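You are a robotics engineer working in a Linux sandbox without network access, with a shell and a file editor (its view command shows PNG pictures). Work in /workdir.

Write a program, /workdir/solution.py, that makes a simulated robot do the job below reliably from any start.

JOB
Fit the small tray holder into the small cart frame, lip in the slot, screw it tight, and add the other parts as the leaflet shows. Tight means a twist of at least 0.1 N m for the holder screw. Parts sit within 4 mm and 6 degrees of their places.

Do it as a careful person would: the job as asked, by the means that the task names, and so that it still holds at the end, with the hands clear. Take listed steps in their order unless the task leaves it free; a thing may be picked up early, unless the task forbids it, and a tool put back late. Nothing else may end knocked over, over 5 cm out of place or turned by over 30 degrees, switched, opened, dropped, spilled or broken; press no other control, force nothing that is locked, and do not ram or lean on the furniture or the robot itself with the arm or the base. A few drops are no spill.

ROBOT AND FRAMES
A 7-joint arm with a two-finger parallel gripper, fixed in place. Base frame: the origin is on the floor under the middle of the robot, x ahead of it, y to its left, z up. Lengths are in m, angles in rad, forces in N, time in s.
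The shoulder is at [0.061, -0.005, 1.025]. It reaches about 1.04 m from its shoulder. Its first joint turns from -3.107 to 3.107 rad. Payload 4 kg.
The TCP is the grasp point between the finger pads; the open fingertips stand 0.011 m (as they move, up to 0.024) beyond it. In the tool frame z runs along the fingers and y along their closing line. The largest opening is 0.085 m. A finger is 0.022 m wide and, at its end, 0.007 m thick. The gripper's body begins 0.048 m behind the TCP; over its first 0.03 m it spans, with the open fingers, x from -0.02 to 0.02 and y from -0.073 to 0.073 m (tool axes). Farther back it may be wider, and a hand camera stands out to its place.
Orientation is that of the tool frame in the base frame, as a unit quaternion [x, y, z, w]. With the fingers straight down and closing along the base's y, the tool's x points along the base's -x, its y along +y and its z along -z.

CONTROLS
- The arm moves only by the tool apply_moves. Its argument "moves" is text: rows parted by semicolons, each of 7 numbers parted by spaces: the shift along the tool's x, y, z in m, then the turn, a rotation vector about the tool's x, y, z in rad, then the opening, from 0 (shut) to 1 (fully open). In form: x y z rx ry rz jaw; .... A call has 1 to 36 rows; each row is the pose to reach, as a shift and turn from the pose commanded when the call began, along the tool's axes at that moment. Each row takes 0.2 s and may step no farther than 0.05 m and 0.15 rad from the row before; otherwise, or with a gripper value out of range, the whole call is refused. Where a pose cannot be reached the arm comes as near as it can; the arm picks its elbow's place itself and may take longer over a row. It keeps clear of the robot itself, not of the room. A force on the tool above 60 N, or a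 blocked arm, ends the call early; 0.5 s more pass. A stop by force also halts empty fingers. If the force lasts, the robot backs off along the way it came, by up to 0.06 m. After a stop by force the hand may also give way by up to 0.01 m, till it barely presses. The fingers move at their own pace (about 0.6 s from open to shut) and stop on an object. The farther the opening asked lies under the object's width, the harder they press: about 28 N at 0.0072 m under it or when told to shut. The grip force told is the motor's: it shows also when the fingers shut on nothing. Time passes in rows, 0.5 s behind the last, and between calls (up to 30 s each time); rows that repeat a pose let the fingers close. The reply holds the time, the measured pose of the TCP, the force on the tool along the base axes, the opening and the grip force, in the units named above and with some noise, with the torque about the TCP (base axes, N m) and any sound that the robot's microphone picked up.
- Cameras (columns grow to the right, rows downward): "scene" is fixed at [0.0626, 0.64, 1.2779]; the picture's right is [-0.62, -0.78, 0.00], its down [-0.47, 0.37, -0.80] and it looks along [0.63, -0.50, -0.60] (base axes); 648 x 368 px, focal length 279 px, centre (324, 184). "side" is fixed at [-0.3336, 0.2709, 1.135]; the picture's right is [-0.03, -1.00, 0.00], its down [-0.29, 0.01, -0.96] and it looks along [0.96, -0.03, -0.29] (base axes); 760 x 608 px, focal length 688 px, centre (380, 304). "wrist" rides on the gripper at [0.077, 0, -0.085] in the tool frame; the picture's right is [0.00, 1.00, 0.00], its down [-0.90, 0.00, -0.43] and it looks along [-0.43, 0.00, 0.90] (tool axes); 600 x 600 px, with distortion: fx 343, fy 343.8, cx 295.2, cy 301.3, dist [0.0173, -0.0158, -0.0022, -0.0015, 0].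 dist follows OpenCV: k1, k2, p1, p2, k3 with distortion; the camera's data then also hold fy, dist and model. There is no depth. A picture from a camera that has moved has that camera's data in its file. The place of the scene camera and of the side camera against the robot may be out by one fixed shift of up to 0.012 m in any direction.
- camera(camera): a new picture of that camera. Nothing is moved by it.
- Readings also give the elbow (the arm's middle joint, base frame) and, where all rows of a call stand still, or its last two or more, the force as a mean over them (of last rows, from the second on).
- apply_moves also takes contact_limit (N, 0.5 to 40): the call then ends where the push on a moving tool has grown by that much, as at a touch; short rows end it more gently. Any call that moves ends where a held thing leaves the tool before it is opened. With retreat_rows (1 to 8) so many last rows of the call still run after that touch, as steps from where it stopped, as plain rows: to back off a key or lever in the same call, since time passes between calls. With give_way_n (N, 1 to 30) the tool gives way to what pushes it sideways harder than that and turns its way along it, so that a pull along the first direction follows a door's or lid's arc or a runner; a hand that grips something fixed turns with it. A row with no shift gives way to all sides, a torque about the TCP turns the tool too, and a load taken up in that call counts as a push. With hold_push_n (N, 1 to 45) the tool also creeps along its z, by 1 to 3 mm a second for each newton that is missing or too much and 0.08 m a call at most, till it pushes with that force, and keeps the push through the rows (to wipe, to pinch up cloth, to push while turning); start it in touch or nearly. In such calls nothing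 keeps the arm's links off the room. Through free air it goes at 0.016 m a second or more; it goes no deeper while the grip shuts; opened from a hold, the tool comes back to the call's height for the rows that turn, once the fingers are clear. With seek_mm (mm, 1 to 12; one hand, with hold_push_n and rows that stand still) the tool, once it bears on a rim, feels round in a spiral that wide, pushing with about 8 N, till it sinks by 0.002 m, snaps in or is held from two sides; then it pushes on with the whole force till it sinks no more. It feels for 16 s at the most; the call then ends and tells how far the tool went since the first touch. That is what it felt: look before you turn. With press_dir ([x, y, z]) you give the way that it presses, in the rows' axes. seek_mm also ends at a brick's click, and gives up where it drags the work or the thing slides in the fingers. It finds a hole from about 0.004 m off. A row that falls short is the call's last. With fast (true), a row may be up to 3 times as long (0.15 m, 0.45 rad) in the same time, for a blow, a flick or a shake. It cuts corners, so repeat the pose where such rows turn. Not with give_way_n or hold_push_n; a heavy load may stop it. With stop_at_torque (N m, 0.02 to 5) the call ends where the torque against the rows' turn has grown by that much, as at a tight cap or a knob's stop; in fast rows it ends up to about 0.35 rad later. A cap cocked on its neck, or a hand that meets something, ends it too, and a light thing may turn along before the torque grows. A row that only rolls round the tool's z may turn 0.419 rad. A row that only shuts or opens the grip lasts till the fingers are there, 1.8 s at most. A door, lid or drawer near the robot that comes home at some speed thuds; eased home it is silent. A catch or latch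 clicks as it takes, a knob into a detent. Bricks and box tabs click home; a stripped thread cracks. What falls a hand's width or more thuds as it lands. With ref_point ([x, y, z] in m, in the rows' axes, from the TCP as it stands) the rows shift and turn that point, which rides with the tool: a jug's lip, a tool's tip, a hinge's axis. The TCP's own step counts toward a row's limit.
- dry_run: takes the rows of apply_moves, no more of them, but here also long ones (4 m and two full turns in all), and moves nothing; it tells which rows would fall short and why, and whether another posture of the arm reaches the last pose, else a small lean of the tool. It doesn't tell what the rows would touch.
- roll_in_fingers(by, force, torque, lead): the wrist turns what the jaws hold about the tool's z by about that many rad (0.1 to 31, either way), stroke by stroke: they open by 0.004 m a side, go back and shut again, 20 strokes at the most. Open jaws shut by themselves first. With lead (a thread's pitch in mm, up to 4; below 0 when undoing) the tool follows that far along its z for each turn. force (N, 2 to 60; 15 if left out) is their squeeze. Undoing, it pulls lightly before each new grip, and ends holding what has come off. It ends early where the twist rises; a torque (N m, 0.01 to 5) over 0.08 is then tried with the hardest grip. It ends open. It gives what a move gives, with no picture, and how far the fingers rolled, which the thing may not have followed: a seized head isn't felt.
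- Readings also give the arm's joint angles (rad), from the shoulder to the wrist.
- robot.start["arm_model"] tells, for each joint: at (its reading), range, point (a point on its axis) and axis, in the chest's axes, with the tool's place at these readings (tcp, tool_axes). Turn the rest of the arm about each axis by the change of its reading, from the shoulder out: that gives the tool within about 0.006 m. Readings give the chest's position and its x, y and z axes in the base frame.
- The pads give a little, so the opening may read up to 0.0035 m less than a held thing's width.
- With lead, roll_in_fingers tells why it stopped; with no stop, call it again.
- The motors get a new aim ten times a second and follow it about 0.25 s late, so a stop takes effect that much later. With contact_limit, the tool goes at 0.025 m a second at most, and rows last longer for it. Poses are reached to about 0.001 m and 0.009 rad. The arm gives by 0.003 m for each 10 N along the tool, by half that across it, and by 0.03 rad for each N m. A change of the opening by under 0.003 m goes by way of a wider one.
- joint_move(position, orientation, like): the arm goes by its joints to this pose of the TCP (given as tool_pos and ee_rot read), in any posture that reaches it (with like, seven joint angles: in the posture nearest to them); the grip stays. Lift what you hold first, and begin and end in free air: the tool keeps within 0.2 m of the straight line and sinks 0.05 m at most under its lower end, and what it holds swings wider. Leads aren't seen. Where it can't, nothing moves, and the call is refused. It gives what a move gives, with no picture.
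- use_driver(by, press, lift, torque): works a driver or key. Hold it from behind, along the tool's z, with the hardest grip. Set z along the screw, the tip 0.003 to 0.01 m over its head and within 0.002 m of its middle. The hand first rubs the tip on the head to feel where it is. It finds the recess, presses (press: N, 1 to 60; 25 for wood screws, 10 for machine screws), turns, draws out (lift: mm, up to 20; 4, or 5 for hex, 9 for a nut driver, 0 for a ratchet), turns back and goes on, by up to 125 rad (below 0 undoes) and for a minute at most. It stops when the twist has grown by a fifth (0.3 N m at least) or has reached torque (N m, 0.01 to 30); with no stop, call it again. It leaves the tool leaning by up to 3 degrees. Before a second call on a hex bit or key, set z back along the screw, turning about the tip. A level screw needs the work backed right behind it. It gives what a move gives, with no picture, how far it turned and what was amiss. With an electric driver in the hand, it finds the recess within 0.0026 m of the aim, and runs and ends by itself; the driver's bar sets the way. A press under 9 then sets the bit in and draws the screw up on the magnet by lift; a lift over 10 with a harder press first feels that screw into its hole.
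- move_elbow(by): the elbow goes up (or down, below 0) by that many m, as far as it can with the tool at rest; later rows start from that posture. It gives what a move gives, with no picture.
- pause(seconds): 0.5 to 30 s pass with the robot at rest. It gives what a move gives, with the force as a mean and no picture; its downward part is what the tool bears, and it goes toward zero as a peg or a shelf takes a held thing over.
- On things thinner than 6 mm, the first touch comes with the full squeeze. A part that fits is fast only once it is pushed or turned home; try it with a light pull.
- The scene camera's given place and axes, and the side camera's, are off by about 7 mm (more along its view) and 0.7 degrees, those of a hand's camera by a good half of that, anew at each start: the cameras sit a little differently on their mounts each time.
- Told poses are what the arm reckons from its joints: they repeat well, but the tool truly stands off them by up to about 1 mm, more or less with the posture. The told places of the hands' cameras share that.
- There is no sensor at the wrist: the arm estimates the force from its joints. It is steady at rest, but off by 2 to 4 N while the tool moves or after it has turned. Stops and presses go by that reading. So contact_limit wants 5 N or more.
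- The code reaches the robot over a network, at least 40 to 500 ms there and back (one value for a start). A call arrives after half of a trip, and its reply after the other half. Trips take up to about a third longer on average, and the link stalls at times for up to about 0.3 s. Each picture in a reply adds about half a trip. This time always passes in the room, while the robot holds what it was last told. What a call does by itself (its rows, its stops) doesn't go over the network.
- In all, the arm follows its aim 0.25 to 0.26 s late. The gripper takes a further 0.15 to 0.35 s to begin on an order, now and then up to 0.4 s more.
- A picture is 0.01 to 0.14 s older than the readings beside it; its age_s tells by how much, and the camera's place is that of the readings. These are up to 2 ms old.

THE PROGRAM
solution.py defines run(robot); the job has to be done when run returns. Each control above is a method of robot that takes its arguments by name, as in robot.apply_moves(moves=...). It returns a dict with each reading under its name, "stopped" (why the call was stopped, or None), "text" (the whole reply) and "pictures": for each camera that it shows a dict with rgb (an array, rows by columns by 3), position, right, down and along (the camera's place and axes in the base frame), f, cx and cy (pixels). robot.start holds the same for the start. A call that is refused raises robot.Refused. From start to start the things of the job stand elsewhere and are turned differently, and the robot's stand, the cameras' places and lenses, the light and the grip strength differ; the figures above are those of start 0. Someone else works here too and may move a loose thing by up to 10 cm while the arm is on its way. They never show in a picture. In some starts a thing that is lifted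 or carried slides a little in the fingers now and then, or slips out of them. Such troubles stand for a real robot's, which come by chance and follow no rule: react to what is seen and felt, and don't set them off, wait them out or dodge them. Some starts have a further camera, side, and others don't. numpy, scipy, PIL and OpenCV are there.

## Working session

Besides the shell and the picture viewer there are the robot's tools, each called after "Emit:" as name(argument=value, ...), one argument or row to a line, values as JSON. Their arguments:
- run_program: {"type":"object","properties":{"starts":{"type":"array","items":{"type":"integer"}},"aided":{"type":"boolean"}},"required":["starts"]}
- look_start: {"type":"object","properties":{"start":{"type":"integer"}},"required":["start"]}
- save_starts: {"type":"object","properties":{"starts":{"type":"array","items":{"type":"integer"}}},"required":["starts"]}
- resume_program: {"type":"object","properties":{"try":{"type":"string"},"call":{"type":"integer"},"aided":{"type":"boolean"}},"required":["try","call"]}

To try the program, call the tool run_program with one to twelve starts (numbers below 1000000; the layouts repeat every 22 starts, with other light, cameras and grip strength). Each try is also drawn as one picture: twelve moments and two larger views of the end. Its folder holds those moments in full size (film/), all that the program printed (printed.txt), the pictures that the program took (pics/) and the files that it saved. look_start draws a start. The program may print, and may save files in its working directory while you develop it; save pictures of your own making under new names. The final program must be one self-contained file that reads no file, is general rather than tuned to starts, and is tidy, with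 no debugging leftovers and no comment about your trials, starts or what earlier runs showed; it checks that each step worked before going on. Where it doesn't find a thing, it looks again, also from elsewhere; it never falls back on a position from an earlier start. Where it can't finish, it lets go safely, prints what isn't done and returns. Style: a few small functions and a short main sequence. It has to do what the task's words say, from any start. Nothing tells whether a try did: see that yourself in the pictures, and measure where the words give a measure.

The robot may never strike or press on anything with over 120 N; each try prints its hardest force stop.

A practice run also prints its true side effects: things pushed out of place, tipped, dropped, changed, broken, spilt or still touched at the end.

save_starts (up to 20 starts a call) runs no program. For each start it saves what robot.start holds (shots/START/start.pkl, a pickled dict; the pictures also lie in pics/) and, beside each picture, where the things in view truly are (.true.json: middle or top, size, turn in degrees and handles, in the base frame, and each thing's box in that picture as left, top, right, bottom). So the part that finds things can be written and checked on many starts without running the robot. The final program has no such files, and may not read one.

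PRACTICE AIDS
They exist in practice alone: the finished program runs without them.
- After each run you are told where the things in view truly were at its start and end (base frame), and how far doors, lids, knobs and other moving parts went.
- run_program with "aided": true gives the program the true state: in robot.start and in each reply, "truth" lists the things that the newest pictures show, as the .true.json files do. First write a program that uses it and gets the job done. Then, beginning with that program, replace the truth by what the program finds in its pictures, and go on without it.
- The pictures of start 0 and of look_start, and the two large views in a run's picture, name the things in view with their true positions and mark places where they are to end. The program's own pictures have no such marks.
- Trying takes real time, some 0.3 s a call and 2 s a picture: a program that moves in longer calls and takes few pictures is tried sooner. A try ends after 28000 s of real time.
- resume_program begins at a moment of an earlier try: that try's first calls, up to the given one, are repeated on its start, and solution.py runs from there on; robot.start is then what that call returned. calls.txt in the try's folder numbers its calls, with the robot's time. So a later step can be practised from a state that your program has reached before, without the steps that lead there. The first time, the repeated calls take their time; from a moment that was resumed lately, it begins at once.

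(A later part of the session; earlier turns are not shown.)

```bash
cd /workdir; ls dev; wc -l dev/p*.py; ls | head -30
```

```text
ba.py
base.py
build.py
cal.pkl
crops.py
d.sh
dbg.py
drop.py
dv.py
ev.py
ev.sh
exp.py
exp2.py
f.sh
frames.pkl
from_case.py
geofit.py
log.sh
mk.sh
mk2.sh
mock.py
mont.py
offplan.py
ov.py
p1_geom.py
p2_shapes.py
p3_view.py
p4_arm.py
p5_things.py
p6_plan.py
p7_job.py
p8_main.py
stock.py
sub.py
truth.py
util.py
  172 dev/p1_geom.py
   39 dev/p2_shapes.py
  262 dev/p3_view.py
  173 dev/p4_arm.py
  159 dev/p5_things.py
  140 dev/p6_plan.py
  372 dev/p7_job.py
   26 dev/p8_main.py
 1343 total
dev
pics
runs
shots
solution.py
start0
```

```bash
cd /workdir/dev; cat p1_*.py p2_*.py
```

```text
"""Assemble the grease catcher: holder, two screws, cup, foil, tray, strainer, clip."""
from collections import namedtuple
from contextlib import suppress
from dataclasses import dataclass
from functools import lru_cache
from itertools import islice, product

import cv2
import numpy as np
from scipy.spatial import ConvexHull
from scipy.spatial.transform import Rotation

MM = 0.001
DEG = np.pi / 180
BENCH_Z = 0.74
UP = np.array([0.0, 0.0, 1.0])
SHOULDER = np.array([0.061, -0.005, 1.025])
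UPPER_ARM, FOREARM, HAND_LENGTH = 0.4208, 0.3143, 0.3095


# ---------------------------------------------------------------- poses (4 x 4)

def pose(shift=(0, 0, 0), turn=(0, 0, 0)):
    T = np.eye(4)
    T[:3, :3] = Rotation.from_rotvec(np.array(turn, float)).as_matrix()
    T[:3, 3] = shift
    return T


def mm(x=0.0, y=0.0, z=0.0):
    return pose(np.array([x, y, z]) * MM)


def deg(x=0.0, y=0.0, z=0.0):
    return pose(turn=np.array([x, y, z]) * DEG)


def inv(T):
    return np.linalg.inv(T)


def apply(T, points):
    return np.asarray(points) @ T[:3, :3].T + T[:3, 3]


def turn_of(T):
    return Rotation.from_matrix(T[:3, :3]).as_rotvec()


def norm(v):
    return np.linalg.norm(v, axis=-1)


def unit(v):
    return v / np.maximum(norm(v), 1e-12)[..., None]


def wrap(angle):
    return (angle + np.pi) % (2 * np.pi) - np.pi


def upright(T):
    return T[2, 2] > 0.95


def close(A, B, shift, turn):
    """Whether two poses agree within so many mm and degrees."""
    return norm((A - B)[:3, 3]) < shift * MM and norm(turn_of(inv(A) @ B)) < turn * DEG


# ---------------------------------------------------------------- shapes (drawn in mm)

def oblong(x0, x1, y0, y1, z):
    return [(x0, y0, z), (x1, y0, z), (x1, y1, z), (x0, y1, z)]


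def box(x0, x1, y0, y1, z0, z1):
    return oblong(x0, x1, y0, y1, z0) + oblong(x0, x1, y0, y1, z1)


def rim(x, y, z):
    return oblong(-x, x, -y, y, z)


def ring(r, z, x=0.0, y=0.0):
    return [(x + r * np.cos(a), y + r * np.sin(a), z) for a in np.arange(24) * 15 * DEG]


def handle(*sections):
    """Rounded squares, each given by its half width and height."""
    return [(0.92 * r * x / k, 0.99 * r * y / k, z) for r, z in sections for x, y, _ in ring(1, 0)
            for k in [np.linalg.norm((x, y), 2.9)]]


def mirrored(*solids, axis=0):
    return list(solids) + [np.array(s) * (1 - 2 * np.eye(3)[axis]) for s in solids]


def pan(x0, y0, x1, y1, z):
    """A floor and four walls that slope outward."""
    return ([box(-x0, x0, -y0, y0, 0, 1)] + mirrored(oblong(x0 - 1, x0, -y0, y0, 0) + oblong(x1 - 1, x1, -y1, y1, z))
            + mirrored(oblong(-x0, x0, y0 - 1, y0, 0) + oblong(-x1, x1, y1 - 1, y1, z), axis=1))


def flange(x0, y0, x1, y1, z0, z1):
    return mirrored(box(x0, x1, -y1, y1, z0, z1)) + mirrored(box(-x0, x0, y0, y1, z0, z1), axis=1)


def hull_edges(hull):
    """The edges of a convex hull, each with the normals of its two faces."""
    normals = hull.equations[:, :3]
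    for i, neighbours in enumerate(hull.neighbors):
        for k, j in enumerate(neighbours):
            if i < j and normals[i] @ normals[j] < 0.9999:
                a, b = hull.points[np.delete(hull.simplices[i], k)]
                yield a, b, normals[i], normals[j]


class Shape:
    """Convex solids. Pictures show the outline of `solids`, and `marks`, but not of `faint` solids."""

    def __init__(self, solids=(), marks=(), faint=(), step=4.0):
        hulls = [ConvexHull(np.array(s, float) * MM) for s in list(solids) + list(faint)]
        self.planes = [np.unique(h.equations.round(7), axis=0) for h in hulls]
        self.bounds = [(h.min_bound[:, None], h.max_bound[:, None]) for h in hulls]
        rows = []
        for i, hull in enumerate(hulls):
            found = np.vstack([self.sample(*edge, step) for edge in hull_edges(hull)])
            points, _, a, b = np.hsplit(found, 4)
            seam = np.minimum(self.distance(points + (4 * a - b) * 5e-5), self.distance(points + (4 * b - a) * 5e-5))
            found[(seam < 0) | (i >= len(solids)), 6:] = 0
            rows.append(found)
        self.solids = [np.vstack([hull.points, found[:, :3]]) for hull, found in zip(hulls, rows)]
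        for mark in marks:
            mark = np.array(mark, float) * MM
            rows += [self.sample(a, b, UP, -UP, step) for a, b in zip(mark, np.roll(mark, -1, 0))]
        self.points, self.tangents, self.face_a, self.face_b = np.hsplit(np.vstack(rows), 4)
        self.middle = (self.points.min(0) + self.points.max(0)) / 2
        self.radius = norm(self.points - self.middle).max()

    @staticmethod
    def sample(a, b, face_a, face_b, step):
        n = max(1, round(norm(b - a) / (step * MM)))
        points = a + (b - a) * (np.arange(n)[:, None] + 0.5) / n
        return np.hstack([points, np.tile(np.r_[unit(b - a), face_a, face_b], (n, 1))])

    def distance(self, points):
        """How far each point is outside the shape, at the least."""
        return np.min([(p[:, :3] @ points.T + p[:, 3:]).max(0) for p in self.planes], axis=0)

    def cuts(self, starts, ends, margin):
        """Which of the lines from starts to ends come within a margin of the shape."""
        cut = np.zeros(len(starts), bool)
        low, high = np.minimum(starts.T, ends.T, order="C") - margin, np.maximum(starts.T, ends.T, order="C") + margin
        for p, (least, most) in zip(self.planes, self.bounds):
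            near = np.flatnonzero(((low < most) & (high > least)).all(0))
            if len(near):
                slope = p[:, :3] @ (ends[near] - starts[near]).T + 1e-12
                meets = (margin - p[:, :3] @ starts[near].T - p[:, 3:]) / slope
                cut[near] |= np.where(slope < 0, meets, 0).max(0, initial=0) < np.where(slope > 0, meets, 1).min(0, initial=1)
        return cut

    def hides(self, points, eye):
        return self.cuts(points, points + 0.9 * (eye - points), -0.1 * MM)

    def outline(self, eye):
        """Indices of the points that show as an edge from the eye."""
        sight = eye - self.points
        index = np.flatnonzero((sight * self.face_a).sum(1) * (sight * self.face_b).sum(1) < 0)
        return index[~self.hides(self.points[index], eye)]


FRAME = Shape(
    [box(-120, 120, -115, -86, 81.7, 83.7), box(-120, 120, -115, -113, 57, 83.7),
     box(-120, 120, 92.5, 115, 81.7, 83.7), box(-120, 120, 113, 115, 10.5, 83.7)]
    + mirrored(box(94.8, 120, -84.3, 84.3, 82, 84), box(118, 120, -100, 100, 10.5, 84),
               *mirrored(box(120, 122, 94, 117, 0, 110), box(99, 122, 115, 117, 0, 110), axis=1)),
    marks=[ring(3, 83.4, -58, -99), ring(3, 83.4, 58, -99), ring(4.1, 84, 106, 0), oblong(-21, 21, 101.2, 105.8, 83.4),
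           [(26, 103.5, 83.7), (35.7, 109, 83.7), (35.7, 98, 83.7)]],
    faint=mirrored(*mirrored(box(122, 144, 94, 114, 0, 5), axis=1)))
HOLDER = Shape(
    [box(-85, 85, 78.3, 104.2, 37.7, 39.4), box(-85, 85, 78.3, 80, 37.7, 52.6)]
    + mirrored(box(-65.5, 65.5, 40.2, 48, 0, 1.5), axis=1)
    + mirrored(box(83.5, 85, -74, 80, 37.7, 57.3), box(65.5, 85, -80.7, 80, 37.7, 39.4),
               box(46.3, 85, -111.2, -80.7, 37.7, 39.4), box(68.4, 83, -79.5, -78, 37.7, 46),
               box(64, 65.5, -48, 48, 0, 39.4), box(50.5, 65.5, -48, 48, 0, 1.5)),
    marks=[ring(4, 39.2, -58, -99.2), ring(4, 39.2, 58, -99.2), oblong(-72.5, -32, 86.4, 98.5, 39.4)],
    faint=[box(-19, 19, 102.7, 104.2, 26, 38)])
CUP = Shape(flange(46.8, 36.8, 55, 45, 28.3, 30), faint=pan(40.7, 31.5, 48, 38, 28.3))
FOIL = Shape(marks=[rim(48.5, 38.5, 33), rim(42.7, 32.7, 33)],
             faint=flange(42.7, 32.7, 48.5, 38.5, 32, 33) + pan(38.3, 28.3, 43.7, 33.7, 32))
TRAY = Shape([box(-23.2, 23.2, -73.2, -62.8, 22, 45.3)],
             marks=[rim(81, 76, 31), rim(60.7, 57.6, 21.9), rim(38, 36, 2.2), ring(10.3, 2.2)],
             faint=pan(39, 37, 61.7, 58.6, 21) + flange(60.7, 57.6, 81, 76, 20.5, 21.9) + flange(80, 75, 81, 76, 21, 31))
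SCREW = Shape([ring(5, 16) + ring(5, 20) + ring(4.6, 21.9), ring(2.3, 0) + ring(2.85, 0.8) + ring(2.85, 16)],
              marks=[ring(4.6, 22)], step=1.5)
STRAINER = Shape([ring(20, 7) + ring(20, 9), ring(6.6, 9) + ring(6.6, 27) + ring(5.8, 28)],
                 faint=[ring(8, 0) + ring(8, 7)], step=2)
CLIP = Shape([box(-8.7, 8.7, -13.7, 13.7, 8.6, 17), ring(3.3, 0) + ring(3.3, 8.6)]
             + mirrored(box(-8.7, 8.7, 8, 13.7, 17, 34.5), box(-8.7, 8.7, 5, 13.7, 29.3, 34.5), axis=1), step=2)
BLOCK = Shape(marks=[rim(100.3, 26.3, 14), ring(9.8, 14, 68), ring(4.2, 14, 18), ring(3, 14, -28), ring(3, 14, -72)],
              faint=[box(-100, 100, -26, 26, 0, 14), *(ring(4, 14, x, y) + ring(4, 17.1, x, y) for x, y in ((93, 19), (-93, -19)))])
DRIVER = Shape([ring(0.5, 0) + ring(2.5, 3) + ring(2.5, 103), handle((8, 103), (12, 105.5), (12.6, 110), (12.2, 127)),
                handle((12.2, 127), (14.2, 135), (15.8, 147), (16.3, 165), (16.3, 188), (15.7, 197), (12.6, 201.5), (6, 204.3))],
               marks=[ring(2.7, 15), handle((12.4, 127)), handle((16.5, 187.8))], step=3)
LEAFLET = Shape(marks=[[(-210, 0, 1), (210, 0, 1), (210, 134, 265), (-210, 134, 265)]],
                faint=[oblong(-210, 210, 0, 200, 0) + oblong(-210, 210, 135, 140, 265)], step=10)
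SURROUNDS = Shape(faint=mirrored(box(596, 900, -500, 450, -2, 0))
                  + [box(-600, 600, -500, -242, -2, 0), box(-900, 900, 455, 700, 0, 900), box(332, 850, 302, 455, 0, 150)], step=30)
```

```bash
cd /workdir/dev; cat p3_*.py
```

```text
# ---------------------------------------------------------------- fitting shapes to pictures

class View:
    """One picture. `mount` is how the camera truly sits against its told place."""

    def __init__(self, picture, mount, blockers=()):
        self.told = np.eye(4)
        self.told[:3] = np.column_stack([picture[k] for k in ("right", "down", "along", "position")])
        self.mount, self.blockers = mount, list(blockers)
        self.focal = np.array([picture["f"], picture.get("fy", picture["f"])])
        self.centre = np.array([picture["cx"], picture["cy"]])
        self.dist = np.array(picture.get("dist", np.zeros(5)), float)
        self.rgb = np.asarray(picture["rgb"])
        red, green, blue = cv2.split(np.log(cv2.GaussianBlur(self.rgb.astype(np.float32), (0, 0), 0.7) + 25))
        self.tones = cv2.merge([np.exp((red + green + blue) / 3) / 130, 2 * (red - green), 2 * (green - blue)])

    @property
    def camera(self):
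        return self.told @ self.mount

    def project(self, points):
        """Pixels of points; those behind the camera land outside the picture."""
        local = apply(inv(self.camera), points)
        flat = local[..., :2] / np.maximum(local[..., 2:], 0.02 * norm(local)[..., None])
        x, y = np.moveaxis(np.clip(flat, -1, 1), -1, 0)
        k1, k2, p1, p2, k3 = self.dist
        r = x * x + y * y
        gain = r * (k1 + r * (k2 + r * k3))
        bend = [x * gain + 2 * p1 * x * y + p2 * (r + 2 * x * x), y * gain + p1 * (r + 2 * y * y) + 2 * p2 * x * y]
        return (flat + np.stack(bend, -1)) * self.focal + self.centre

    def uncovered(self, others, level):
        """A mask of the pixels that show neither the fingers nor what the others have above a level."""
        mask = np.ones(self.rgb.shape[:2], np.float32)
        for points in [apply(T, solid) for shape, T in self.blockers + list(others) for solid in shape.solids]:
            if len(points := points[points[:, 2] > level]):
                cv2.fillConvexPoly(mask, cv2.convexHull(self.project(points).round().astype(np.int32)), 0)
        return cv2.erode(mask, np.ones((5, 5)), borderValue=0)

    def sees(self, points, others=()):
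        pixels = self.project(points)
        seen = ((pixels > 4) & (pixels < np.array(self.rgb.shape[1::-1]) - 5)).all(-1)
        for shape, T in self.blockers + list(others):
            seen[seen] = ~shape.hides(apply(inv(T), points[seen]), apply(inv(T), self.camera[:3, 3]))
        return seen

    def outline(self, shape, T, others):
        """Indices of a shape's points that show as an edge in the picture."""
        index = shape.outline(apply(inv(T), self.camera[:3, 3]))
        return index[self.sees(apply(T, shape.points[index]), others)]

    def edges(self, shape, T, reach, others=()):
        """Outline points, their normals in the picture, and the place and strength of the edge found for each.

        The outline is first shifted as a whole to where it meets the most edges.
        """
        index = self.outline(shape, T, others)
        points = shape.points[index]
        if not len(index):
            return points, np.zeros((0, 2)), np.zeros((0, 2)), np.zeros(0)
        pixels = self.project(apply(T, points))
        along = unit(self.project(apply(T, points + shape.tangents[index] * 0.1 * MM)) - pixels)
        across = along[:, ::-1] * [1, -1]
        offsets = np.arange(-2 * reach - 3, 2 * reach + 4) / 2
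        lines = pixels[:, None] + offsets[:, None] * across[:, None]
        profile = np.mean([sample(self.tones, lines + k * along[:, None]) for k in (-1.5, 0, 1.5)], axis=0)
        slope = norm(profile[:, 2:] - profile[:, :-2])
        before, here, after, offsets = slope[:, :-2], slope[:, 1:-1], slope[:, 2:], offsets[2:-2]
        peaks = here * ((here >= before) & (here > after))
        each, moves = np.arange(len(index)), np.array(list(product(np.linspace(-reach, reach, 17), repeat=2)))
        expected = np.clip(moves @ across.T, -reach, reach)
        support = np.minimum(here, 0.15)[each, np.rint(2 * (expected - offsets[0])).astype(int)].sum(1)
        expected = expected[(support * np.exp(-0.15 * (norm(moves) / reach) ** 2)).argmax()]
        spread = min(reach, 1 + np.ptp(pixels, axis=0).max() * reach / 200)
        best = each, (np.sqrt(peaks) * np.exp(-0.5 * ((offsets - expected[:, None]) / spread) ** 2)).argmax(1)
        fine = 0.25 * (after - before)[best] / np.maximum((2 * here - before - after)[best], 1e-6)
        shift = offsets[best[1]] + np.clip(fine, -0.25, 0.25)
        return points, across, pixels + shift[:, None] * across, peaks[best]


def sample(image, pixels):
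    return cv2.remap(image, pixels.astype(np.float32), None, cv2.INTER_LINEAR, borderMode=cv2.BORDER_REPLICATE)


ON_BENCH = (10, 10, 0, 0, 0, 10)
ANYHOW = (10,) * 6
RIGID = (0,) * 6
Match = namedtuple("Match", "pose share score")
LEVELS = 0, 14, 22, 48.5, 67, 85  # mm: the bench, the block, the floors of cup, holder and tray, the rails


def fit(shape, T, views, others=(), play=ON_BENCH, about=None, reach=8, mount_play=RIGID):
    """Lay a shape's outline on the edges in the views; returns its pose and the share of outline confirmed.

    `play` is how far the pose may be off (mm along, degrees round the axes of `about`), and `mount_play`
    the same for the camera on its mount, which is corrected in place. Edges are sought within `reach` pixels.
    """
    scale = np.r_[play, mount_play] * np.tile(np.repeat([MM, DEG], 3), 2)
    about = pose(T[:3, 3]) if about is None else about
    total, share = np.zeros(12), 0.0
    for pixels_off in [r for r in (24, 16, 12, 8, 8, 5, 5, 3, 3, 2, 2) if r <= reach]:
        slopes, misses, strengths, slack = [], [], [], []
        for view in views:
            points, across, found, strength = view.edges(shape, T, pixels_off, others)
            points = apply(T, points)
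            pixels = view.project(points)
            push = np.stack([((view.project(points + e * 1e-5) - pixels) * across).sum(1) / 1e-5 for e in np.eye(3)], 1)
            slopes.append(np.hstack([sign * part @ U[:3, :3] for sign, U in ((1, about), (-1, view.camera))
                                     for part in (push, np.cross(points - U[:3, 3], push))]))
            misses.append(((found - pixels) * across).sum(1))
            strengths.append(strength)
            slack.append(np.maximum(1.2, norm(push) * 0.65 * MM))
        slope, miss, strength = np.vstack(slopes) * scale, np.concatenate(misses), np.concatenate(strengths)
        if len(miss) < 10:
            return T, 0.0
        weight = np.clip(strength / 0.08, 0, 1) ** 2 / (1 + (3 * miss / pixels_off) ** 2)
        step = np.linalg.solve((slope.T * weight) @ slope + np.eye(12), (slope.T * weight) @ miss - total)
        total += step
        step *= scale
        T = about @ pose(step[:3], step[3:6]) @ inv(about) @ T
        views[0].mount[:] = views[0].mount @ pose(step[6:9], step[9:])
        share = np.mean((abs(miss) < np.concatenate(slack)) & (strength > 0.035))
    return T, share


def plan_view(views, masks, grid, ground, tint):
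    """How much each point of a level grid differs from the ground there by a tint, from 0 to 1."""
    total, weights = np.zeros(grid.shape[:2]), 0.05
    for view, mask in zip(views, masks):
        pixels, sight = view.project(grid), view.camera[:3, 3] - grid
        weight = ground * sample(mask, pixels) * (sight[..., 2] / norm(sight) ** 2) ** 4
        if weight.any():
            value = sample(view.tones @ np.float32(tint), pixels)
            total += weight * np.clip(value - np.median(value[weight > 0.2 * weight.max()]), -0.1, 1)
            weights = weights + weight
    return np.float32(total / weights)


def stencil(shape, T, cell):
    """A filter that rewards a shape's footprint and penalises a band round it."""
    half = int(shape.radius / cell) + 7
    inside = np.zeros((2 * half + 1,) * 2, np.float32)
    for solid in shape.solids:
        cv2.fillConvexPoly(inside, cv2.convexHull((apply(T, solid)[:, :2] / cell + half).round().astype(np.int32)), 1)
    band = cv2.dilate(inside, cv2.getStructuringElement(cv2.MORPH_ELLIPSE, (9, 9))) - inside
    return inside / inside.sum() - band / band.sum()


def flats(grid, others, overhang):
    """Which points of a level grid lie on a flat top of one of the others, or within so many cells of one."""
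    def within(points, margin):
        return np.any([shape.cuts(*[apply(inv(T), points.reshape(-1, 3))] * 2, margin) for shape, T in others], axis=0)

    tops = within(grid, 1.2 * MM) & ~within(grid + 3 * MM * UP, 0)
    return cv2.dilate(cv2.erode(np.uint8(tops).reshape(grid.shape[:2]), None, iterations=3), None, iterations=3 + overhang)


def candidates(thing, rest, views, area, others):
    """The likeliest spots for a thing lying as in `rest` within a level area (pose, half sizes).

    Each comes with how like its footprint the blot there is, and how strong.
    """
    middle, half_x, half_y = area
    cell, raised = np.clip(thing.shape.radius / 15, MM, 4 * MM), middle[2, 3] > BENCH_Z + MM
    x, y = np.meshgrid(np.arange(-half_x, half_x, cell), np.arange(-half_y, half_y, cell))
    grid = apply(middle, np.dstack([x, y, 0 * x]))
    masks = [view.uncovered(others, raised * (middle[2, 3] + 3 * MM)) for view in views]
    ground = flats(grid, others, 0 if thing.shiny else 15) if raised else 1
    plan = plan_view(views, masks, grid + (0.5 if thing.blurs(rest) else thing.level) * thing.top(rest) * UP, ground, thing.tint)
    headings = [deg(z=a) for a in range(0, thing.period(rest), 6)]
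    stencils = [stencil(thing.shape, T @ rest, cell) for T in headings]
    scores = np.array([cv2.filter2D(plan, -1, s, borderType=cv2.BORDER_CONSTANT) for s in stencils])
    best, heading = scores.max(0), scores.argmax(0)
    for _ in range(5):
        at = np.unravel_index(best.argmax(), best.shape)
        footprint = cv2.GaussianBlur(np.float32(stencils[heading[at]] > 0), (0, 0), 1)
        blot = cv2.getRectSubPix(plan, footprint.shape, np.float32(at[::-1]))
        likeness = cv2.matchTemplate(blot, footprint, cv2.TM_CCOEFF_NORMED).item()
        yield middle @ pose((x[at], y[at], 0)) @ headings[heading[at]], likeness, best[at]
        best[np.hypot(x - x[at], y - y[at]) < 12 * MM] = -1


def nearest_views(views, shape, T, others):
    """The three views that show most of a shape."""
    points = apply(T, shape.points[::len(shape.points) // 40 + 1])
    return sorted(views, key=lambda v: -v.sees(points, others).sum() / norm((v.camera - T)[:3, 3]) ** 2)[:3]


def matches(thing, rests, views, area, others):
    """Poses within a level area that look like a thing."""
    play = ON_BENCH if area[0][2, 3] < BENCH_Z + MM else ANYHOW
    for rest in rests:
        for spot, likeness, score in candidates(thing, rest, views, area, others):
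            if thing.blurs(rest):
                yield Match(spot @ rest, likeness, score)
            elif score > thing.least:
                near = nearest_views(views, thing.shape, spot @ rest, others)
                for turn in range(0, thing.period(rest), 90):
                    yield Match(*fit(thing.shape, spot @ deg(z=turn) @ rest, near, others, play, spot), score)


def settled(shape, T, others):
    """A pose, let down from above until the shape meets the bench or one of the others."""
    T = pose((BENCH_Z - apply(T, shape.points)[:, 2].min()) * UP) @ mm(z=128) @ T
    for fall in (64, 32, 16, 8, 4):
        if not collides([(shape, np.eye(4))], [T, mm(z=-fall) @ T], others, 0):
            T = mm(z=-fall) @ T
    return T


def scattered(shape, T, count, shift, tilt):
    """Poses ever farther round a given one, by up to about so many mm and degrees."""
    middle, draw = pose(apply(T, shape.middle)), np.random.normal
    return [mm(*draw(0, shift * k, 2)) @ middle @ deg(*draw(0, tilt * k, 3) * [1, 1, 0.4]) @ inv(middle) @ T
            for k in np.linspace(0, 1, count) ** 0.7]


def askew(shape, guesses, views, others):
    """Matches at any angle, starting from guessed poses."""
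    found = [fit(shape, T, views, others, ANYHOW, reach=24) for T in guesses]
    for T, _ in sorted(found, key=lambda pair: -pair[1])[:8]:
        for _ in range(4):
            T, share = fit(shape, T, views, others, ANYHOW, reach=24)
            yield Match(T, share, 0.3)


def possible(thing, T, views, others):
    """Whether a thing may be at a pose: in sight, over the bench, not face down in another, no pan on its edge."""
    points = apply(T, thing.shape.points)
    low = points[points[:, 2].argmin()]
    core = np.array([low + 4 * MM * UP, apply(T, thing.shape.middle)])
    if low[2] < BENCH_Z - 4 * MM or (thing.drags and T[2, 2] < 0.5):
        return False
    if T[2, 2] < -0.3 and any(shape.cuts(*apply(inv(U), core)[:, None], 0) for shape, U in others):
        return False
    return any(len(view.outline(thing.shape, T, others)) > 0.3 * len(thing.shape.outline(apply(inv(T), view.camera[:3, 3])))
               for view in views)


def best_match(thing, found, views, others):
    """The best of the matches for a thing, or None if none is good enough."""
    good = [m for m in found if m.share > thing.clear and m.share * m.score > thing.least and possible(thing, m.pose, views, others)]
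    return max(good, key=lambda m: m.share ** 2 * m.score, default=None)


def search(thing, point, fell_here, views, others):
    """The best match for a thing round a point: in a seat, on some flat, or askew where it fell."""
    shape, small = thing.shape, thing.parking is not None
    seats = [T for T in thing.seats if norm((T[:3, 3] - point)[:2]) < 0.15][-1:]
    found = [Match(*fit(shape, T, views, others, (2, 2, 0, 4 * small, 4 * small, 3), reach=12), 0.4) for T in seats]
    for level in LEVELS if small else [0]:
        area = pose((*point[:2], BENCH_Z + level * MM)), 0.16 + shape.radius, 0.16 + shape.radius
        found += matches(thing, [*thing.rests, *thing.falls], views, area, others)
    match = best_match(thing, found, views, others)
    if fell_here and not (match and match.share > 0.78):
        for T in seats:
            found += askew(shape, scattered(shape, T, 40, 6, 22), views, others)
        if not small:
            found += askew(shape, [settled(shape, T, others) for T in scattered(shape, thing.pose, 250, 70, 30)], views, others)
    return best_match(thing, found, views, others)
```

```bash
cd /workdir/dev; cat p4_*.py p5_*.py
```

```text
# ---------------------------------------------------------------- the arm

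class Fault(Exception):
    """A step did not work out."""


class Astray(Fault):
    """A thing did not stay as it was put."""


def need(condition, trouble):
    if not condition:
        raise Fault(trouble)


def fingertip(width):
    """How far the fingertips stand beyond the TCP (mm) at an opening (mm)."""
    return np.sqrt(57.15 ** 2 - (width / 2 - 5.4) ** 2) - 32.45


@lru_cache(None)
def fingers(width):
    h, t = width / 2, fingertip(width)
    return Shape(faint=mirrored(
        box(-11, 11, h, h + 7.5, t - 20, t), box(-11, 11, h, h + 14, t - 38, t - 22) + oblong(-11, 11, h, h + 7, t - 12),
        oblong(-14, 14, h, h + 18, t - 36) + oblong(-20, 20, h, h + 21, t - 44) + oblong(-14, 14, h, h + 32, t - 46)
        + oblong(-20, 20, 6, 24, -95) + box(-14, 14, 6, 68, -95, -62 - h / 3), axis=1)
        + [box(-20, 20, -40, 40, -95, -55), ring(39, -75) + ring(39, -100)], step=5)


WRIST = Shape(faint=[ring(40, -88) + ring(52, -97) + ring(52, -330), box(40, 104, -24, 24, -130, -76)], step=10)


def hand(T, width):
    return [(fingers(round(width)), T), (WRIST, T)]


def facing(heading):
    """Fingers straight down, with the camera toward a heading (degrees)."""
    return deg(z=heading) @ deg(x=180)


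def polar(T):
    """A tool pose as azimuth, radius, height, roll against the azimuth, and lean about two axes."""
    x, y, _ = T[:3, 3] - SHOULDER
    quat = Rotation.from_matrix((T @ facing(0))[:3, :3]).as_quat()
    azimuth, heading = np.arctan2(y, x), 2 * np.arctan2(quat[2], quat[3])
    return np.r_[azimuth, np.hypot(x, y), T[2, 3], wrap(heading - azimuth), turn_of(facing(heading / DEG).T @ T)[:2]]


def from_polar(azimuth, radius, height, roll, *lean):
    return (pose(SHOULDER * [1, 1, 0], azimuth * UP) @ pose((radius, 0, height))
            @ facing(roll / DEG) @ pose(turn=(*lean, 0)))


def reachable(T):
    """Whether the arm, elbow up, takes a tool pose well inside its joints' ranges."""
    wrist = T[:3, 3] - HAND_LENGTH * T[:3, 2] - SHOULDER
    span = norm(wrist)
    if not 0.258 < span < 0.728 or abs(polar(T)[3]) > 3.0:
        return False
    pitch = np.arccos(wrist[2] / span) + np.arccos((span ** 2 + FOREARM ** 2 - UPPER_ARM ** 2) / (2 * span * FOREARM))
    R = (pose(turn=np.arctan2(wrist[1], wrist[0]) * UP) @ pose(turn=(0, pitch, 0))).T @ T
    return abs(np.arctan2(R[1, 2], R[0, 2])) < 1.9 and R[2, 2] > np.cos(1.97) and abs(np.arctan2(R[2, 1], R[2, 0])) < 3.0


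def viewpoint(point, distance, roll=0, lean=0):
    """A tool pose that shows a point from a distance (mm), leaning as near to `lean` as the arm reaches."""
    x, y, _ = point - SHOULDER
    for more in sorted(range(-25, 61, 5), key=abs):
        T = (pose(point, np.arctan2(y, x) * UP) @ deg(y=-lean - more) @ facing(roll)
             @ mm(0.12 * distance - 77, 0, 85 - distance))
        if reachable(T):
            return T


class Arm:
    """Moves, grips and looks. `at` is the measured pose of the tool and `aim` the commanded one."""

    def __init__(self, robot):
        self.robot, self.mount, self.opening, self.aim, self.heard = robot, np.eye(4), 85, None, ""
        self.read(robot.start)

    def read(self, reply):
        self.at = pose(reply["tool_pos"], Rotation.from_quat(reply["ee_rot"]).as_rotvec())
        self.width, self.joints = reply["grip_width"] / MM, reply["joint angles"]
        self.short = any(key.startswith("out of reach") for key in reply)
        self.heard += str(reply.get("heard") or "")
        aim = self.at if self.aim is None else self.aim
        self.aim = (pose(np.clip((aim - self.at)[:3, 3], -0.6 * MM, 0.6 * MM)) @ self.at
                    @ pose(turn=np.clip(turn_of(inv(self.at) @ aim), -0.006, 0.006)))
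        return reply.get("stopped")

    def rows(self, poses, **options):
        steps = [inv(self.aim) @ T for T in poses]
        moves = "; ".join(" ".join(f"{v:.6f}" for v in (*T[:3, 3], *turn_of(T), self.opening / 85)) for T in steps)
        reply = self.robot.apply_moves(moves=moves, **options)
        self.aim = poses[-1]
        return self.read(reply)

    def path(self, goal, step, start=None):
        """Poses that lead to the goal round the robot's column, without overwinding the wrist."""
        a, b = polar(self.aim if start is None else start), polar(goal)
        if start is None:
            a[3] = b[3] + wrap(a[3] - b[3]) if abs(wrap(a[3] - b[3])) < 0.15 else self.joints[6] + wrap(a[3] - self.joints[6])
        change = b - a
        shift = norm(change[:3] * [max(a[1], b[1]), 1, 1])
        turn = np.hypot(change[0] + change[3], norm(change[4:]))
        count = int(max(shift / (step * MM), turn / 0.11)) + 1
        return [from_polar(*(a + change * k / count)) for k in range(1, count + 1)]

    def move(self, goal, step=35, **options):
        """Go toward a pose in steps of so many mm; returns why the arm was stopped, if it was."""
        while True:
            poses = self.path(goal, step) + [goal]
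            stopped = self.rows(poses[:26], **options)
            if stopped or self.short or len(poses) <= 26:
                return stopped

    def go(self, goal, step=35, **options):
        """Go to a pose that has to be reached."""
        for _ in range(3):
            stopped = self.move(goal, step, **options)
            need(not stopped, stopped)
            if close(self.at, goal, 1.5, 1.2):
                return
        raise Fault("a pose is out of reach")

    def feel(self, goal, step, limit=8):
        """Go toward a pose until something is touched; returns how many mm are left."""
        left = np.inf
        while True:
            self.move(goal, step, contact_limit=limit)
            before, left = left, norm((self.at - goal)[:3, 3]) / MM
            if left < 1.5 or left > before - 2:
                return left

    def ease(self, goal, limit=10):
        """Go gently to a pose that has to be reached."""
        need(self.feel(goal, 5, limit) < 3, "the hand met something on its way")

    def seek_hole(self, goal):
        """Feel for a hole under the held thing and push it in; returns how many mm it stays over the goal."""
        self.rows([self.aim] * 3, hold_push_n=8, seek_mm=3, press_dir=(-UP @ self.aim[:3, :3]).tolist())
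        gap = (self.at - goal)[2, 3] / MM
        self.rows([mm(z=3) @ self.aim])
        return gap

    def snap_in(self, goal):
        """Press the held thing home, with the arm as a spring; returns whether it has snapped."""
        self.rows([mm(z=-depth) @ goal for depth in (1, 4, 6, 8, 10, 10, 10, 6, 3)])
        return self.heard.endswith("snap")

    def swing(self, goal):
        """Go to a pose in free air by the joints, so that the elbow stands straight up."""
        azimuth, _, _, roll, *_ = polar(goal).tolist()
        reply = self.robot.joint_move(position=goal[:3, 3].tolist(), like=[azimuth, 0.4, 0, 1.4, 0, 1.3, roll],
                                      orientation=Rotation.from_matrix(goal[:3, :3]).as_quat().tolist())
        self.aim = goal
        return self.read(reply)

    def jaw(self, opening):
        self.opening = opening
        self.rows([self.aim])
        return self.width

    def look(self):
        picture = self.robot.camera(camera="wrist")["pictures"]["wrist"]
        return View(picture, self.mount, hand(self.at, self.width)[:1])


# ---------------------------------------------------------------- the things and how to hold them

Grip = namedtuple("Grip", "tool width free squeeze cost")


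def grips(point, headings, leans, width, free, squeeze=0, depth=0, cost=0):
    """Holds with the fingertips at a point of a thing, or a depth past it. The openings are in mm; `free` lets go."""
    return [Grip(mm(*point) @ facing(heading) @ deg(y=lean) @ mm(z=depth - fingertip(width)), width, free, squeeze, cost)
            for heading in headings for lean in sorted({*leans, *(-a for a in leans)})]


def variants(holds):
    """The holds, shifted and leaned a little, for tight corners."""
    return [grip._replace(tool=grip.tool @ tip @ deg(y=lean) @ mm(shift) @ inv(tip), cost=grip.cost + 2 * abs(shift))
            for grip in holds for tip in [mm(z=fingertip(grip.width))] for shift, lean in product((0, -6, 6), (0, 5))]


def squared(shape, tool, width):
    """A hold after the thing has turned about its own axis between the closing fingers, down to a width."""
    return deg(z=min(range(-60, 61), key=lambda a: abs(np.ptp(shape.points @ (deg(z=a) @ tool)[:3, 1]) / MM + 0.7 - width)
                     + abs(a) / 20)) @ tool


def wall_grips(x, y, z, width, squeeze=0):
    """Holds on the four walls of a pan, to slide it over the bench."""
    return [grip for sign in (-1, 1) for point, headings in (((sign * x, 0, z), ACROSS_X), ((0, sign * y, z), ACROSS_Y))
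            for lean in LEANS for grip in grips(point + UP * lean / 6, headings, [lean], width, width + 16, squeeze)]


def low_grips(rest, z, width, free, height=1.3):
    """Holds on a lying thing, so far along its axis, with the fingers' lower corners just over the bench.

    Those that hide its tip from the camera have a cost.
    """
    x, y, _ = apply(rest, (0, 0, z * MM))
    return [Grip(inv(rest) @ pose((x, y, height * MM)) @ facing(heading) @ mm(lean / 45 * 11 - corner) @ deg(y=lean)
                 @ mm(corner, 0, -fingertip(width)), width, free, 0, 0 if heading else 25)
            for heading in ACROSS_Y for corner in (-11, 11) for lean in np.sign(corner) * np.array([0, 15, 32, 42, 52, 60])]


def lying(shape, tilt, spin=0):
    """A tilted shape, with its middle over the origin and its lowest point at that level."""
    R = deg(y=tilt) @ deg(z=spin)
    points = apply(R, shape.points)
    return pose(-np.r_[(points.min(0) + points.max(0))[:2] / 2, points[:, 2].min()]) @ R


@dataclass(eq=False)
class Thing:
    name: str
    shape: Shape
    symmetry: int = 360              # degrees after which it looks the same
    rests: tuple = (np.eye(4),)      # how it may have been laid on the bench
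    falls: tuple = ()                # how else it may lie after a fall
    tint: tuple = (0, -0.6, -1.1)    # how it differs from the bench: brightness, redness, yellowness
    level: float = 0.75              # the share of its height at which that shows best
    least: float = 0.12              # the weakest match that counts
    clear: float = 0.5               # the least share of its outline that has to show
    shiny: bool = False
    grips: tuple = ()
    drags: tuple = ()
    rise: float = 25                 # mm that take it out of its seat
    drop: float = 3                  # mm over its seat at which it may be let go
    wobble: float = 0                # degrees by which it may lean in its seat
    parking: np.ndarray = None       # its hole in the wooden block
    pose: np.ndarray = None
    home: np.ndarray = None          # where it was first taken from
    seats: tuple = ()                # the seats that it has been taken to
    seated: bool = False

    def period(self, rest):
        """After how many degrees round the vertical it looks the same, lying so."""
        return self.symmetry if abs(rest[2, 2]) > 0.95 else 360

    def middle(self):
        return apply(self.pose, self.shape.middle)

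    def top(self, T):
        return apply(T, self.shape.points)[:, 2].max()

    def refit(self, views, others):
        """Its pose as the views show it, if it has hardly moved, and the share of its outline that they confirm."""
        lean = self.wobble * self.seated
        return fit(self.shape, self.pose, views, others, (4, 4, 0, lean, lean, 5), pose(self.middle()), 24 if lean else 12)

    def blurs(self, T):
        """Whether, at a pose, it mirrors its ground so that its outline does not show."""
        return self.shiny and abs(T[2, 2]) < 0.5

    def near(self, goal, shift, turn):
        """Whether it is within so many mm and degrees of a pose, or of one that looks the same."""
        middle = pose(self.shape.middle)
        return any(close(self.pose @ middle, goal @ deg(z=a) @ middle, shift, turn) for a in range(0, 360, self.symmetry))

    def sits(self, goal):
        return self.near(goal, 3.5 + self.wobble, 5 + self.wobble) if self.seated else self.near(goal, 8, 30)

    def laid(self, tilted=None):
        """The pose on the bench that is most like its present one, or a tilted one that faces the same way."""
        rest = max([*self.rests, *self.falls], key=lambda R: R[2, :3] @ self.pose[2, :3])
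        T = self.pose @ inv(rest)
        return pose((*T[:2, 3], BENCH_Z), np.arctan2(T[1, 0] - T[0, 1], T[0, 0] + T[1, 1]) * UP) @ (rest if tilted is None else tilted)

    def rough_grips(self):
        """Holds from all sides on a small thing as it lies, good enough to take it into the open."""
        points, holds = apply(self.pose, self.shape.points), []
        for heading, lean, side in product(ROUND if self.parking is not None else (), (0, 22, -22, 45, -45), (0, 22, -22, 45, -45)):
            T = pose(points.mean(0)) @ facing(heading) @ deg(y=lean) @ deg(x=side)
            span = apply(inv(T), points)[:, 1] / MM
            width = np.ptp(span)
            T = T @ mm(0, span.min() + width / 2, 5 - fingertip(width))
            T = pose(max(0, points[:, 2].min() + 1.3 * MM - lowest(hand(np.eye(4), width), T)) * UP) @ T
            holds.append(Grip(inv(self.pose) @ T, width, width + 9, 0, width + abs(side)))
        return holds


ACROSS_Y, ACROSS_X, ROUND, LEANS = (0, 180), (90, 270), range(0, 360, 15), (0, 10, 20, 30, 40)
ACROSS_CORNERS = [a + sign * b for a in ACROSS_Y for sign in (-1, 1) for b in (22, 38, 55)]
SCREW_HOLES = mm(-58, -99, 75), mm(58, -99, 75)
CLIP_HOLE = mm(106, 0, 76.8)
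DRIVER_STAND = mm(106, 0, 0)
RUN_DOWN = mm(z=-5.7)
FROM_ABOVE = grips((0, 0, 17.5), ROUND, [0], 10.6, 22)
PRESSING = grips((0, 0, 23), ACROSS_Y, (0, 10), 27.4, 39)
FROM_BEHIND = grips((0, 0, 156), ACROSS_Y, [0], 33, 52)


def catalogue():
    """All things, in the order in which they are sought."""
    screw, driver = lying(SCREW, 80.5), mm(z=-1.3) @ lying(DRIVER, 86.7)
    clip, clip_on_edge = lying(CLIP, 90), lying(CLIP, 90, 90)
    return [
        Thing("frame", FRAME, 90, tint=(-1, -0.5, -0.5), least=0),
        Thing("block", BLOCK),
        Thing("leaflet", LEAFLET, 1, [deg(z=a) for a in (-8, -4, 0, 4, 8)], level=0, least=0, clear=0.25),
        Thing("tray holder", HOLDER, drop=5, grips=grips((0, 91.2, 33.5), ACROSS_Y, (0, 8, 16, 28), 26, 38),
              drags=[grip for x in (-84, 84) for grip in grips((x, -40, 48), ACROSS_X, LEANS, 1.5, 18)]),
        Thing("drip tray", TRAY, drags=wall_grips(80.5, 75.5, 23.5, 1.5),
              grips=[grip for a in LEANS[:3] for grip in grips((0, -68, 32.5 + a / 6), ACROSS_Y, [a], 12, 28)]),
        Thing("grease cup", CUP, 180, drags=wall_grips(50.5, 40.5, 22, 9),
              grips=grips((0, 0, 7), ACROSS_Y, LEANS[:3], 48, 38, 56) + grips((0, 0, 7), ACROSS_X, LEANS[:3], 67, 57, 75)),
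        Thing("foil insert", FOIL, 180, drags=wall_grips(45.3, 35.3, 25, 6, 4),
              grips=[grip for a in LEANS[:4] for grip in grips((0, 0, 26.5 + a / 6), ACROSS_Y, [a], 77, 85, 72)]),
        Thing("screwdriver", DRIVER, 1, [driver], tint=(-0.5, -1, -0.2), rise=95, wobble=3,
              grips=low_grips(driver, 152, 33, 50, 3)),
        Thing("strainer", STRAINER, 1, falls=(lying(STRAINER, 126.7), lying(STRAINER, 180)), tint=(0, 0, 1), level=0.35,
              parking=mm(68, 0, 7),
              grips=grips((0, 0, 17.5), ROUND, LEANS, 14, 27) + grips((0, 0, 8), ACROSS_Y, range(70, 181, 10), 40, 52, depth=4)),
        Thing("hose clip", CLIP, 180, (np.eye(4), clip), (clip_on_edge, lying(CLIP, 180)), (0, 0.7, -0.3), parking=mm(18, 0, 4.8),
              grips=grips((0, 0, 23), ACROSS_X, LEANS, 17.4, 29) + grips((0, 0, 23), ACROSS_Y, (*LEANS, 150, 180), 27.4, 39)
              + grips((0, 0, 25), ACROSS_CORNERS, LEANS, 31, 40, cost=30)
              + low_grips(clip, 24, 27.4, 39) + low_grips(clip_on_edge, 24, 17.4, 29, 5)),
        *(Thing(name, SCREW, 1, falls=(screw, lying(SCREW, 180)), level=0.85, least=0.14, clear=0.72, shiny=True,
                drop=2, parking=mm(x, 0, 4),
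                grips=grips((0, 0, 17.5), ROUND, LEANS, 10.6, 22) + low_grips(screw, 19.5, 10.6, 22)
                + grips((0, 0, 13), ACROSS_Y, (150, 180), 5.7, 18))
          for name, x in (("first screw", -28), ("second screw", -72)))]
```

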